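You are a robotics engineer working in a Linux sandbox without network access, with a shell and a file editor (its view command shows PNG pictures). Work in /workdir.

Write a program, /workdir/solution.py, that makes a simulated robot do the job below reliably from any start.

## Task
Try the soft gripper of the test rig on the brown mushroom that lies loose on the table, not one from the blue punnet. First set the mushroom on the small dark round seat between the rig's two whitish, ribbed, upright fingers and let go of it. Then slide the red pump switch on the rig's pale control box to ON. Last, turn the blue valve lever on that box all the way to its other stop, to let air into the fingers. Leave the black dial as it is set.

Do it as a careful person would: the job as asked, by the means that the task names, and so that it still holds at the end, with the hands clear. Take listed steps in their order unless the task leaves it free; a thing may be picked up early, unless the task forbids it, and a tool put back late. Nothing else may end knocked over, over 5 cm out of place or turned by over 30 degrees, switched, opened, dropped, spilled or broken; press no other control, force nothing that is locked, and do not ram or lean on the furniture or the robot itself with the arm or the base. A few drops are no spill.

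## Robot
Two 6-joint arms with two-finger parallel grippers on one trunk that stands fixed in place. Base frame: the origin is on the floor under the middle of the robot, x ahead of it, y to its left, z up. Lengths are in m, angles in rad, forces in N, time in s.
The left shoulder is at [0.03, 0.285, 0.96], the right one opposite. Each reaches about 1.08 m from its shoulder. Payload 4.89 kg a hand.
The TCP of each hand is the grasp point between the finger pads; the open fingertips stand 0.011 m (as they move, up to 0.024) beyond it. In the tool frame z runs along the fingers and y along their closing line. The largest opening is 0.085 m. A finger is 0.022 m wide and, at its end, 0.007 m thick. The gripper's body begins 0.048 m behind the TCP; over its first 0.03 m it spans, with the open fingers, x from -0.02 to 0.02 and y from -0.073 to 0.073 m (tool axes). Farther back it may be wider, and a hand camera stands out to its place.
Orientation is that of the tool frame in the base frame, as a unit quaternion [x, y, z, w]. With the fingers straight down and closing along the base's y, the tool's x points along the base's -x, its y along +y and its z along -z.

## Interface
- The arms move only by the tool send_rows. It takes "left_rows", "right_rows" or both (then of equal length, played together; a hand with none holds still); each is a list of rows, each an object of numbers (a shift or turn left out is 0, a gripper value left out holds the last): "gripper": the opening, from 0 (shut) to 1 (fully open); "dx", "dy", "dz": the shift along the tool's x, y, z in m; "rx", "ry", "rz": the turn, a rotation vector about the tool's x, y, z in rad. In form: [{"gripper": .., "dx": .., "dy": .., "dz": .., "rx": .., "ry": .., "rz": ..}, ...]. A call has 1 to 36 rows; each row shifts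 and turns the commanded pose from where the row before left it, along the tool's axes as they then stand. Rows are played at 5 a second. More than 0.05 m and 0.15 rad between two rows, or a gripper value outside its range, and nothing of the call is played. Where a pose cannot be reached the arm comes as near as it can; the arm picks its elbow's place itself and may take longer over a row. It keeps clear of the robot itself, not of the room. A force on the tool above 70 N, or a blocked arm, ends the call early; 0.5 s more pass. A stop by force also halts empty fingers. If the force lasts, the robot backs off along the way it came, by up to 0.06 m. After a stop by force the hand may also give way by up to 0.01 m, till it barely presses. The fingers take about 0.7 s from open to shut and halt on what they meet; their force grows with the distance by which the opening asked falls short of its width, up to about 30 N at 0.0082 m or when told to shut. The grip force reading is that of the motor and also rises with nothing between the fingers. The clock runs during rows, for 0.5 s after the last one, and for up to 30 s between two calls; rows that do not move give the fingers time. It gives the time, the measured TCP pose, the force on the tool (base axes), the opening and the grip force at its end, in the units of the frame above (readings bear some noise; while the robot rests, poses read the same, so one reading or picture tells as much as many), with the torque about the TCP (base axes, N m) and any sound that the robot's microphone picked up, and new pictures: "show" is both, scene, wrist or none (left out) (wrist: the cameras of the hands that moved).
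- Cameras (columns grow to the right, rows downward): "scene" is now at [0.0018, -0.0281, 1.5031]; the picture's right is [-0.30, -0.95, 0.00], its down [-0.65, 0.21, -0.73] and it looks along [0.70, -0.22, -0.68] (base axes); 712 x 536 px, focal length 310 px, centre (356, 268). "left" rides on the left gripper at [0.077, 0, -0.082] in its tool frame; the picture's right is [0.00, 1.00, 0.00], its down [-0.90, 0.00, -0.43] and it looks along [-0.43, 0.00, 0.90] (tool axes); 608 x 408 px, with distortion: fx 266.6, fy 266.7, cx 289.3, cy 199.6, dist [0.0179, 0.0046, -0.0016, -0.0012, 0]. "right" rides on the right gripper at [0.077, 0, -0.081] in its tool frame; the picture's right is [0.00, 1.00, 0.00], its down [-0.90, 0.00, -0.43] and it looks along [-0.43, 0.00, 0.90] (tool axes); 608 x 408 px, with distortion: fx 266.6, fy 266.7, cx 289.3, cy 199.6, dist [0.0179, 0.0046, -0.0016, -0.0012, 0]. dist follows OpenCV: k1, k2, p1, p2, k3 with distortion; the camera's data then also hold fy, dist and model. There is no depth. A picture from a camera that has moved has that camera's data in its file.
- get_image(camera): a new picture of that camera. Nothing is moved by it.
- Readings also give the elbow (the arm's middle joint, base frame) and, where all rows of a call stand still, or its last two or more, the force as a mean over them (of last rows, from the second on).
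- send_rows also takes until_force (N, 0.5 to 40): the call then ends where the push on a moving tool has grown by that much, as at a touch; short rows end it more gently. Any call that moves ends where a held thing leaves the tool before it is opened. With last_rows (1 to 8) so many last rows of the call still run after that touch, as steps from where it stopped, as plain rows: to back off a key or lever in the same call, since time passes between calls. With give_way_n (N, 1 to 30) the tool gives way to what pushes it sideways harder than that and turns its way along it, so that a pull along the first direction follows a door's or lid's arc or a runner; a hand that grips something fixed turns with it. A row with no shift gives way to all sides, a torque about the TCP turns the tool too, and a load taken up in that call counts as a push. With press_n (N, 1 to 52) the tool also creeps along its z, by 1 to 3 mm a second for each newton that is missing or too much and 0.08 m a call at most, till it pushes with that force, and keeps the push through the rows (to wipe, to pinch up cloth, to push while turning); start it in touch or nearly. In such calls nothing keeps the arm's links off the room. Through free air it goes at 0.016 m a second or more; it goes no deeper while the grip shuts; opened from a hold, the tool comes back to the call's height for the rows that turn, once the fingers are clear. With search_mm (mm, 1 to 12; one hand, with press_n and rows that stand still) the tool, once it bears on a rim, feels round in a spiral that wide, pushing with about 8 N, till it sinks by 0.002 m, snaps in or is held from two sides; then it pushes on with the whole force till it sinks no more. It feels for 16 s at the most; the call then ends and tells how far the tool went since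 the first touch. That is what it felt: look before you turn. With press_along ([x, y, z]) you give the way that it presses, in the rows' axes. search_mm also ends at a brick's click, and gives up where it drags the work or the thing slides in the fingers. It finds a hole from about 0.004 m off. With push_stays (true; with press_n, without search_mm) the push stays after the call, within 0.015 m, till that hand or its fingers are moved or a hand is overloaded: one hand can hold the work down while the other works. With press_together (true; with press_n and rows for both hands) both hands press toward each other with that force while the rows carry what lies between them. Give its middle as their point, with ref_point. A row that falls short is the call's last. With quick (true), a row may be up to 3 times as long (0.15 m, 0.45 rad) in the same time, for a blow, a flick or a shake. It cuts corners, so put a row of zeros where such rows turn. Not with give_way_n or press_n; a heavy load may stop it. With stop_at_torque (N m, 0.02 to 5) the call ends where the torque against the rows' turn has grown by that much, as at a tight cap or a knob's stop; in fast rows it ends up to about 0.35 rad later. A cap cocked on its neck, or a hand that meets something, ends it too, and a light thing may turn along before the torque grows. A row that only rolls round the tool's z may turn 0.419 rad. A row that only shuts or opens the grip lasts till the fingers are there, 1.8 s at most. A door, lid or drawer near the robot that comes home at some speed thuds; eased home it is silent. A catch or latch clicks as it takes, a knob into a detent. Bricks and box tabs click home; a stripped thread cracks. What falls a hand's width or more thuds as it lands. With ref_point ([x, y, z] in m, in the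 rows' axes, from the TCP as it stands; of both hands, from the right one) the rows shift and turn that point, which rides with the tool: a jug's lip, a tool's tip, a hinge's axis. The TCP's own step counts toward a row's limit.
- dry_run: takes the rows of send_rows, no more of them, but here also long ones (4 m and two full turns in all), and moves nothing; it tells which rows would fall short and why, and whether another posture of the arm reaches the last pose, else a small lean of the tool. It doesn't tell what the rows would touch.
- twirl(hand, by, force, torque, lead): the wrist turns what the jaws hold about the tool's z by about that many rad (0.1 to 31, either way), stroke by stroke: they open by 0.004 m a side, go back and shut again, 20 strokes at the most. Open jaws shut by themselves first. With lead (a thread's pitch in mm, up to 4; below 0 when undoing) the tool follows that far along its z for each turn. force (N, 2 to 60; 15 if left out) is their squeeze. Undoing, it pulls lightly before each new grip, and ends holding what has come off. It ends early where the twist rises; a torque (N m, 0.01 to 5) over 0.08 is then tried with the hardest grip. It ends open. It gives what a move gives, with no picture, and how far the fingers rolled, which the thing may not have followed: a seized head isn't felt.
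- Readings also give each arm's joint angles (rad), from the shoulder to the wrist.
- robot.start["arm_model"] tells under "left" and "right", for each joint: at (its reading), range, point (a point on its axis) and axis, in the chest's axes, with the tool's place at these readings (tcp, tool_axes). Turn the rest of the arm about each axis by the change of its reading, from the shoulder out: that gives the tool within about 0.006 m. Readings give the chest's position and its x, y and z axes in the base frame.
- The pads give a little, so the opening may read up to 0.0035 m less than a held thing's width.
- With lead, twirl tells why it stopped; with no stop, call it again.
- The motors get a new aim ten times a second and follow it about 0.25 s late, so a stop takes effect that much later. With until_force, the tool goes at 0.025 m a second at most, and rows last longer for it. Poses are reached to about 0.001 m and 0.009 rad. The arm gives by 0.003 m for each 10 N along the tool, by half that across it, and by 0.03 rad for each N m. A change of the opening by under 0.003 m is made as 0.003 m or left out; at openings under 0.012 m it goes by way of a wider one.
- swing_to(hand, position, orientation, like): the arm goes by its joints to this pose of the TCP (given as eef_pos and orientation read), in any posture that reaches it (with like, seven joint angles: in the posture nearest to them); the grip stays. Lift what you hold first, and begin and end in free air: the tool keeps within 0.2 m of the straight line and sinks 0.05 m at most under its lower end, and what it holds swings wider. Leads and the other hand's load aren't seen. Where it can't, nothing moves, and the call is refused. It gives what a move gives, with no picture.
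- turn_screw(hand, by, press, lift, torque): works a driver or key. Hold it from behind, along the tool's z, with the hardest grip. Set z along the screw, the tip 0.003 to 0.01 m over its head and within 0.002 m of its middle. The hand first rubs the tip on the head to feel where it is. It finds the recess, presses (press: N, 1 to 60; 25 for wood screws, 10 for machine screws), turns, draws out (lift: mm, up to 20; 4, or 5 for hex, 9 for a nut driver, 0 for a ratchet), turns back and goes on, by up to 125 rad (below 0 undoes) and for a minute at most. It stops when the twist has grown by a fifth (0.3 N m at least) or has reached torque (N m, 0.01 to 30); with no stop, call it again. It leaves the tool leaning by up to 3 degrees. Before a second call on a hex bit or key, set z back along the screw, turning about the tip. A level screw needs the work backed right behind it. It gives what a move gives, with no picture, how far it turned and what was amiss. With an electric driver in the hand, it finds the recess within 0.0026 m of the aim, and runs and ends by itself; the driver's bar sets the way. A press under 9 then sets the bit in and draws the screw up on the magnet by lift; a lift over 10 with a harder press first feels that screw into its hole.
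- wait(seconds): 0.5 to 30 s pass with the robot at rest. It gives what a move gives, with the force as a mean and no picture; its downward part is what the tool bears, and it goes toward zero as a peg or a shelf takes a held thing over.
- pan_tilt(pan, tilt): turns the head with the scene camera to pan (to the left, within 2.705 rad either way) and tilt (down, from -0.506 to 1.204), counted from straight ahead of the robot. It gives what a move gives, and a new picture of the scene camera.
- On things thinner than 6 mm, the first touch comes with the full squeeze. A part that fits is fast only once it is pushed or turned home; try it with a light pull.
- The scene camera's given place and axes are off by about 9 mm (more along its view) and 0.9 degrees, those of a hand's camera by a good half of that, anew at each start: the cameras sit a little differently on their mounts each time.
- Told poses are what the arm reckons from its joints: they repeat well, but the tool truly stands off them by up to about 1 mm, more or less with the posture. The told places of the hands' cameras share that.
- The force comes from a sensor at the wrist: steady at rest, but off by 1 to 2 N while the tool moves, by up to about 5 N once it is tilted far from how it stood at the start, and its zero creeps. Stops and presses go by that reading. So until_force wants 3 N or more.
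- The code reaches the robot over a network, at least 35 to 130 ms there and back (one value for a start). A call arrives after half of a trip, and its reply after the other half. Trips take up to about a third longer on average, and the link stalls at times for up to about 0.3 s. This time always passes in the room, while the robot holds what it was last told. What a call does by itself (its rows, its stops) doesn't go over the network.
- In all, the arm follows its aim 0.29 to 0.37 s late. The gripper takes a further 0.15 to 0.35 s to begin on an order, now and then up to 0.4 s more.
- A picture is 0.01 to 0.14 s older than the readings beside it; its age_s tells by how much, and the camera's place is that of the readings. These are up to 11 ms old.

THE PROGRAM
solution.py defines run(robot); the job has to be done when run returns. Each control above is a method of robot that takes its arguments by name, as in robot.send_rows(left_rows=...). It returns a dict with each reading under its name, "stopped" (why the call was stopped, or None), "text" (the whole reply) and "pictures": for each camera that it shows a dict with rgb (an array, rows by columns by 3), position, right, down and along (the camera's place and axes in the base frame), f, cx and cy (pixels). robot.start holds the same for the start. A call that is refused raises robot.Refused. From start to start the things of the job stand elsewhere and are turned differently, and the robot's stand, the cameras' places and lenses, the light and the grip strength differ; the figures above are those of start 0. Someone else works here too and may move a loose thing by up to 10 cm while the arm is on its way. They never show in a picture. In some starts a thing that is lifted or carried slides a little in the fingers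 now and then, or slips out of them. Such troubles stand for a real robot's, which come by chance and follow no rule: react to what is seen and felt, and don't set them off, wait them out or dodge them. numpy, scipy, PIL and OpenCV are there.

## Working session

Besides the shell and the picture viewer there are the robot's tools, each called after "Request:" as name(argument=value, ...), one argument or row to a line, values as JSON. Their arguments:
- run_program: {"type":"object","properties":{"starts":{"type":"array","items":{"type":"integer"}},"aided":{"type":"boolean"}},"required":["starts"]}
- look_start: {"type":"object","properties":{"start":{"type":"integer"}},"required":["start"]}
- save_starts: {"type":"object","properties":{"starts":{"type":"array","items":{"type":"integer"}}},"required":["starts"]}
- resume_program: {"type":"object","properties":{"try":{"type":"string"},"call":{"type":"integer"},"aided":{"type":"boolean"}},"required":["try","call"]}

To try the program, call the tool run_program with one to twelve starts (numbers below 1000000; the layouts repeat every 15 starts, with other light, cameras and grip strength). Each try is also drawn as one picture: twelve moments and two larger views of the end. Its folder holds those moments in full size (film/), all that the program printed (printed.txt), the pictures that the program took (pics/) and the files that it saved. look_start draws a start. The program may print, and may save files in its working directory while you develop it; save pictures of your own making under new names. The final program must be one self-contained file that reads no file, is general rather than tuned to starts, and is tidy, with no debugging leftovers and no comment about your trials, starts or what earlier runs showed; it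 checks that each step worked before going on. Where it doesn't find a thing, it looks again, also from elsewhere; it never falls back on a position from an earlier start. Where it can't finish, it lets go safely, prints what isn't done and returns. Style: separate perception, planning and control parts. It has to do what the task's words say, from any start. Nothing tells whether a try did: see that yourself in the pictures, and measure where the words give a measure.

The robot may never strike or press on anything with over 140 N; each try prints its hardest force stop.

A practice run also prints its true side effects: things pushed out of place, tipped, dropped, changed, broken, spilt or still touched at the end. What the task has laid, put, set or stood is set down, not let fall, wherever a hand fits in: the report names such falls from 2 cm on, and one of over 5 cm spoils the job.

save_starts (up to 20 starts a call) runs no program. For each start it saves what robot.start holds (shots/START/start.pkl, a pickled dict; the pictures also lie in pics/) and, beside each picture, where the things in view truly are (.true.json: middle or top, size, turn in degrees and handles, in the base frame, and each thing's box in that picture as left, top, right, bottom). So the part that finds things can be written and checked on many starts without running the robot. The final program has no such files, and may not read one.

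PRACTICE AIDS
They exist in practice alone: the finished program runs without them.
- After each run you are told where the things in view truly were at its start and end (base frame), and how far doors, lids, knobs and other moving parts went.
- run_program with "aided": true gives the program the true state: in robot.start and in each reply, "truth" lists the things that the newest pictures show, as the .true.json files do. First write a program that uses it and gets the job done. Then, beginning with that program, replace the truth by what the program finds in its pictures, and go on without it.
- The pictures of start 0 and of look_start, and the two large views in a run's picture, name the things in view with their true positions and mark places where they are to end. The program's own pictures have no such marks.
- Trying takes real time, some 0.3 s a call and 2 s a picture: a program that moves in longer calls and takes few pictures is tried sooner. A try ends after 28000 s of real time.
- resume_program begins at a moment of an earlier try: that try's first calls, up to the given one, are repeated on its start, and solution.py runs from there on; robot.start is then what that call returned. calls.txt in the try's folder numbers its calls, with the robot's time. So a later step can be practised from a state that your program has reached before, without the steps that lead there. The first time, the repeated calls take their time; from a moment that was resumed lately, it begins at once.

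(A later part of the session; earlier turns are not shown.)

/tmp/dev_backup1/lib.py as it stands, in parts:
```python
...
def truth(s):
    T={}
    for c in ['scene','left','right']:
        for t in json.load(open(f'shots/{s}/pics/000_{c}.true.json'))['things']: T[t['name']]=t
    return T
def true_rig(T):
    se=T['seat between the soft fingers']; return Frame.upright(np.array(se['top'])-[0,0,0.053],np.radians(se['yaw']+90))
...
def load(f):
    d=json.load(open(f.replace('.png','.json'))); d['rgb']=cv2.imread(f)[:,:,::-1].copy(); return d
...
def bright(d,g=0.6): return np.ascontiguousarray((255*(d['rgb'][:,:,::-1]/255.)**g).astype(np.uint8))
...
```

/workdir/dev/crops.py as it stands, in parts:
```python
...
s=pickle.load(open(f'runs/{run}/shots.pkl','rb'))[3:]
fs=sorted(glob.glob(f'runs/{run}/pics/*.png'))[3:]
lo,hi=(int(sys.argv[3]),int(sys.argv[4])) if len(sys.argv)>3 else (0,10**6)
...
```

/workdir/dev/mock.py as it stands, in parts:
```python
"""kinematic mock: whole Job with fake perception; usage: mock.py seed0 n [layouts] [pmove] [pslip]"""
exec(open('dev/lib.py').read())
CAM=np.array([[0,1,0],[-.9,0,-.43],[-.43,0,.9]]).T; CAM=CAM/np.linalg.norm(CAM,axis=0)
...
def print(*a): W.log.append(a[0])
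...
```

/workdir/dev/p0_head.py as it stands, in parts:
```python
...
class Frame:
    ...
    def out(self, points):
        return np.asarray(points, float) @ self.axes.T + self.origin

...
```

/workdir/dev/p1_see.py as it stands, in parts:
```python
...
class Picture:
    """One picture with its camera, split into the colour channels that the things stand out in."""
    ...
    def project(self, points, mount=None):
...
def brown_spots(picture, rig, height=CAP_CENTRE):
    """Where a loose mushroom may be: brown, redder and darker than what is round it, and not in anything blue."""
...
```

```bash
cd /workdir; python3 - <<'EOF'
exec(open('dev/lib.py').read())
tiles=[]
for run in sorted(glob.glob('runs/03[89]_*')):
    f=sorted(glob.glob(run+'/pics/*.png'))[-1]; d=load(f); p=Picture(d)
    rig=true_rig(truth(int(run.split('start')[1])%15)); c=p.project(rig.out([0,0,0.075]))
    im=cv2.resize(cv2.getRectSubPix(bright(d,0.8),(240,180),tuple(map(float,c))),(320,240))
    cv2.putText(im,run.split('start')[1],(5,18),0,0.6,(0,255,0),2); tiles.append(im)
cv2.imwrite('/tmp/ends.png',np.vstack([np.hstack(tiles[i:i+4]) for i in range(0,16,4)]))
for n in (60000,720014):
    rig=true_rig(truth(n%15)); print(n)
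    for f in sorted(glob.glob(f'runs/039_start{n}/pics/*.png'))[4:14]:
        if 'scene' not in f: print('  ',f[-14:],np.round(brown_spots(Picture(load(f)),rig),3).tolist())
EOF
cat dev/p0_head.py dev/p1_see.py dev/p2_plan.py dev/p3_ctrl.py dev/p4_job.py | cmp - solution.py && echo "solution.py is the final build"; grep -n 'truth\|open(\|pickle\|LogRobot' solution.py
```

```text
60000
   /008_right.png [[0.915, 0.022, 0.823]]
   /012_right.png [[0.919, 0.018, 0.823]]
   /016_right.png [[0.919, 0.018, 0.823]]
   /020_right.png [[0.923, 0.006, 0.823]]
   /025_right.png [[0.959, 0.086, 0.823]]
   /030_right.png [[0.959, 0.078, 0.823]]
   /034_right.png [[0.959, 0.066, 0.823]]
   /040_right.png [[0.951, 0.082, 0.823]]
   /043_right.png [[0.955, 0.082, 0.823]]
   /047_right.png [[1.015, 0.15, 0.823], [0.959, 0.086, 0.823]]
720014
   s/008_left.png []
   s/012_left.png []
   s/016_left.png [[0.337, 0.112, 0.823], [0.645, 0.352, 0.823]]
   s/019_left.png [[0.341, 0.112, 0.823]]
   s/025_left.png [[0.353, 0.044, 0.823]]
   s/030_left.png [[0.353, 0.048, 0.823]]
   s/034_left.png [[0.349, 0.04, 0.823]]
   s/039_left.png [[0.353, 0.044, 0.823]]
   s/042_left.png [[0.353, 0.044, 0.823]]
   s/046_left.png [[0.353, 0.044, 0.823]]
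solution.py is the final build
```

View /tmp/ends.png

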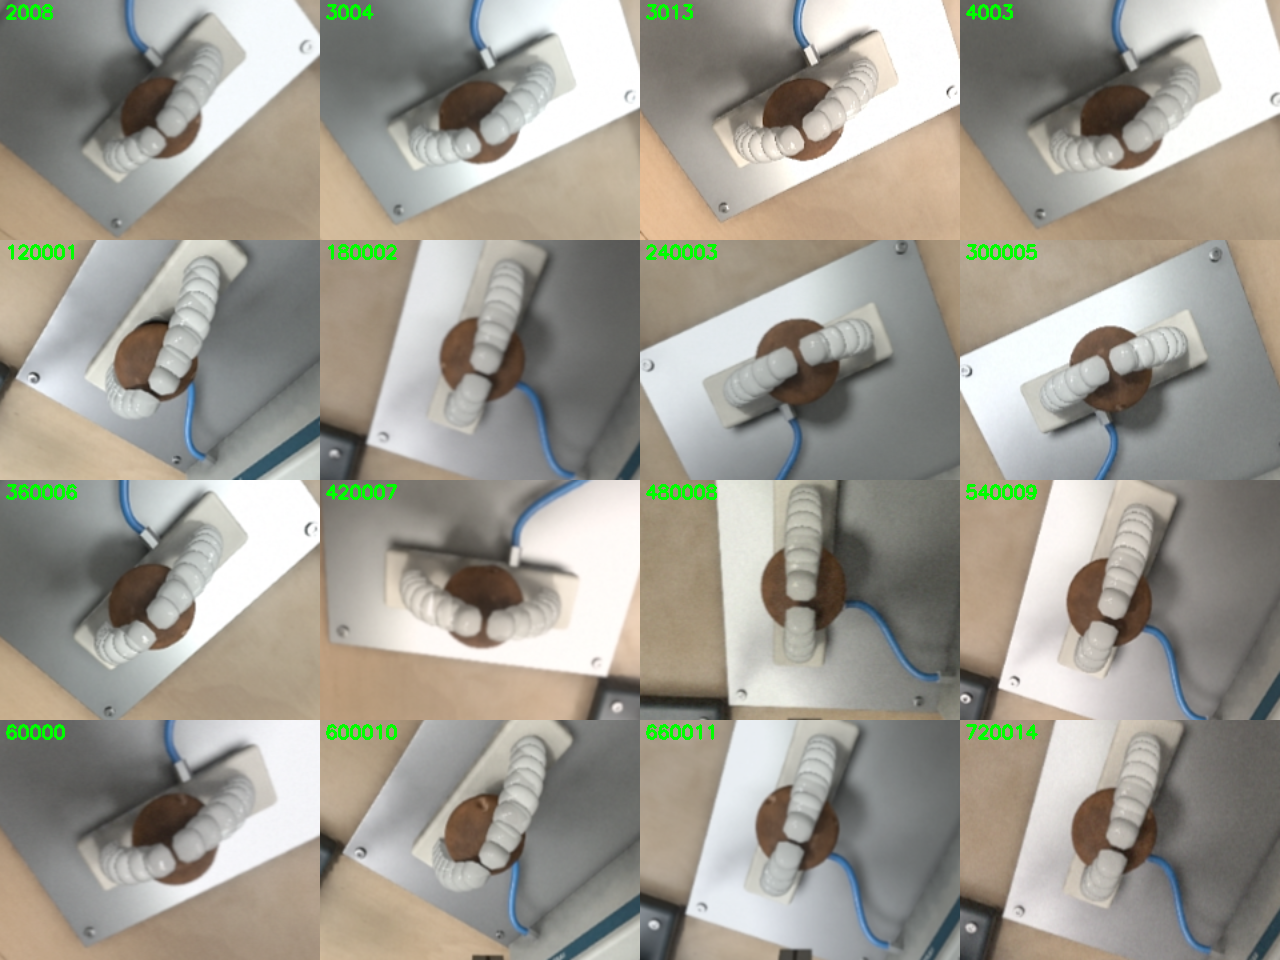

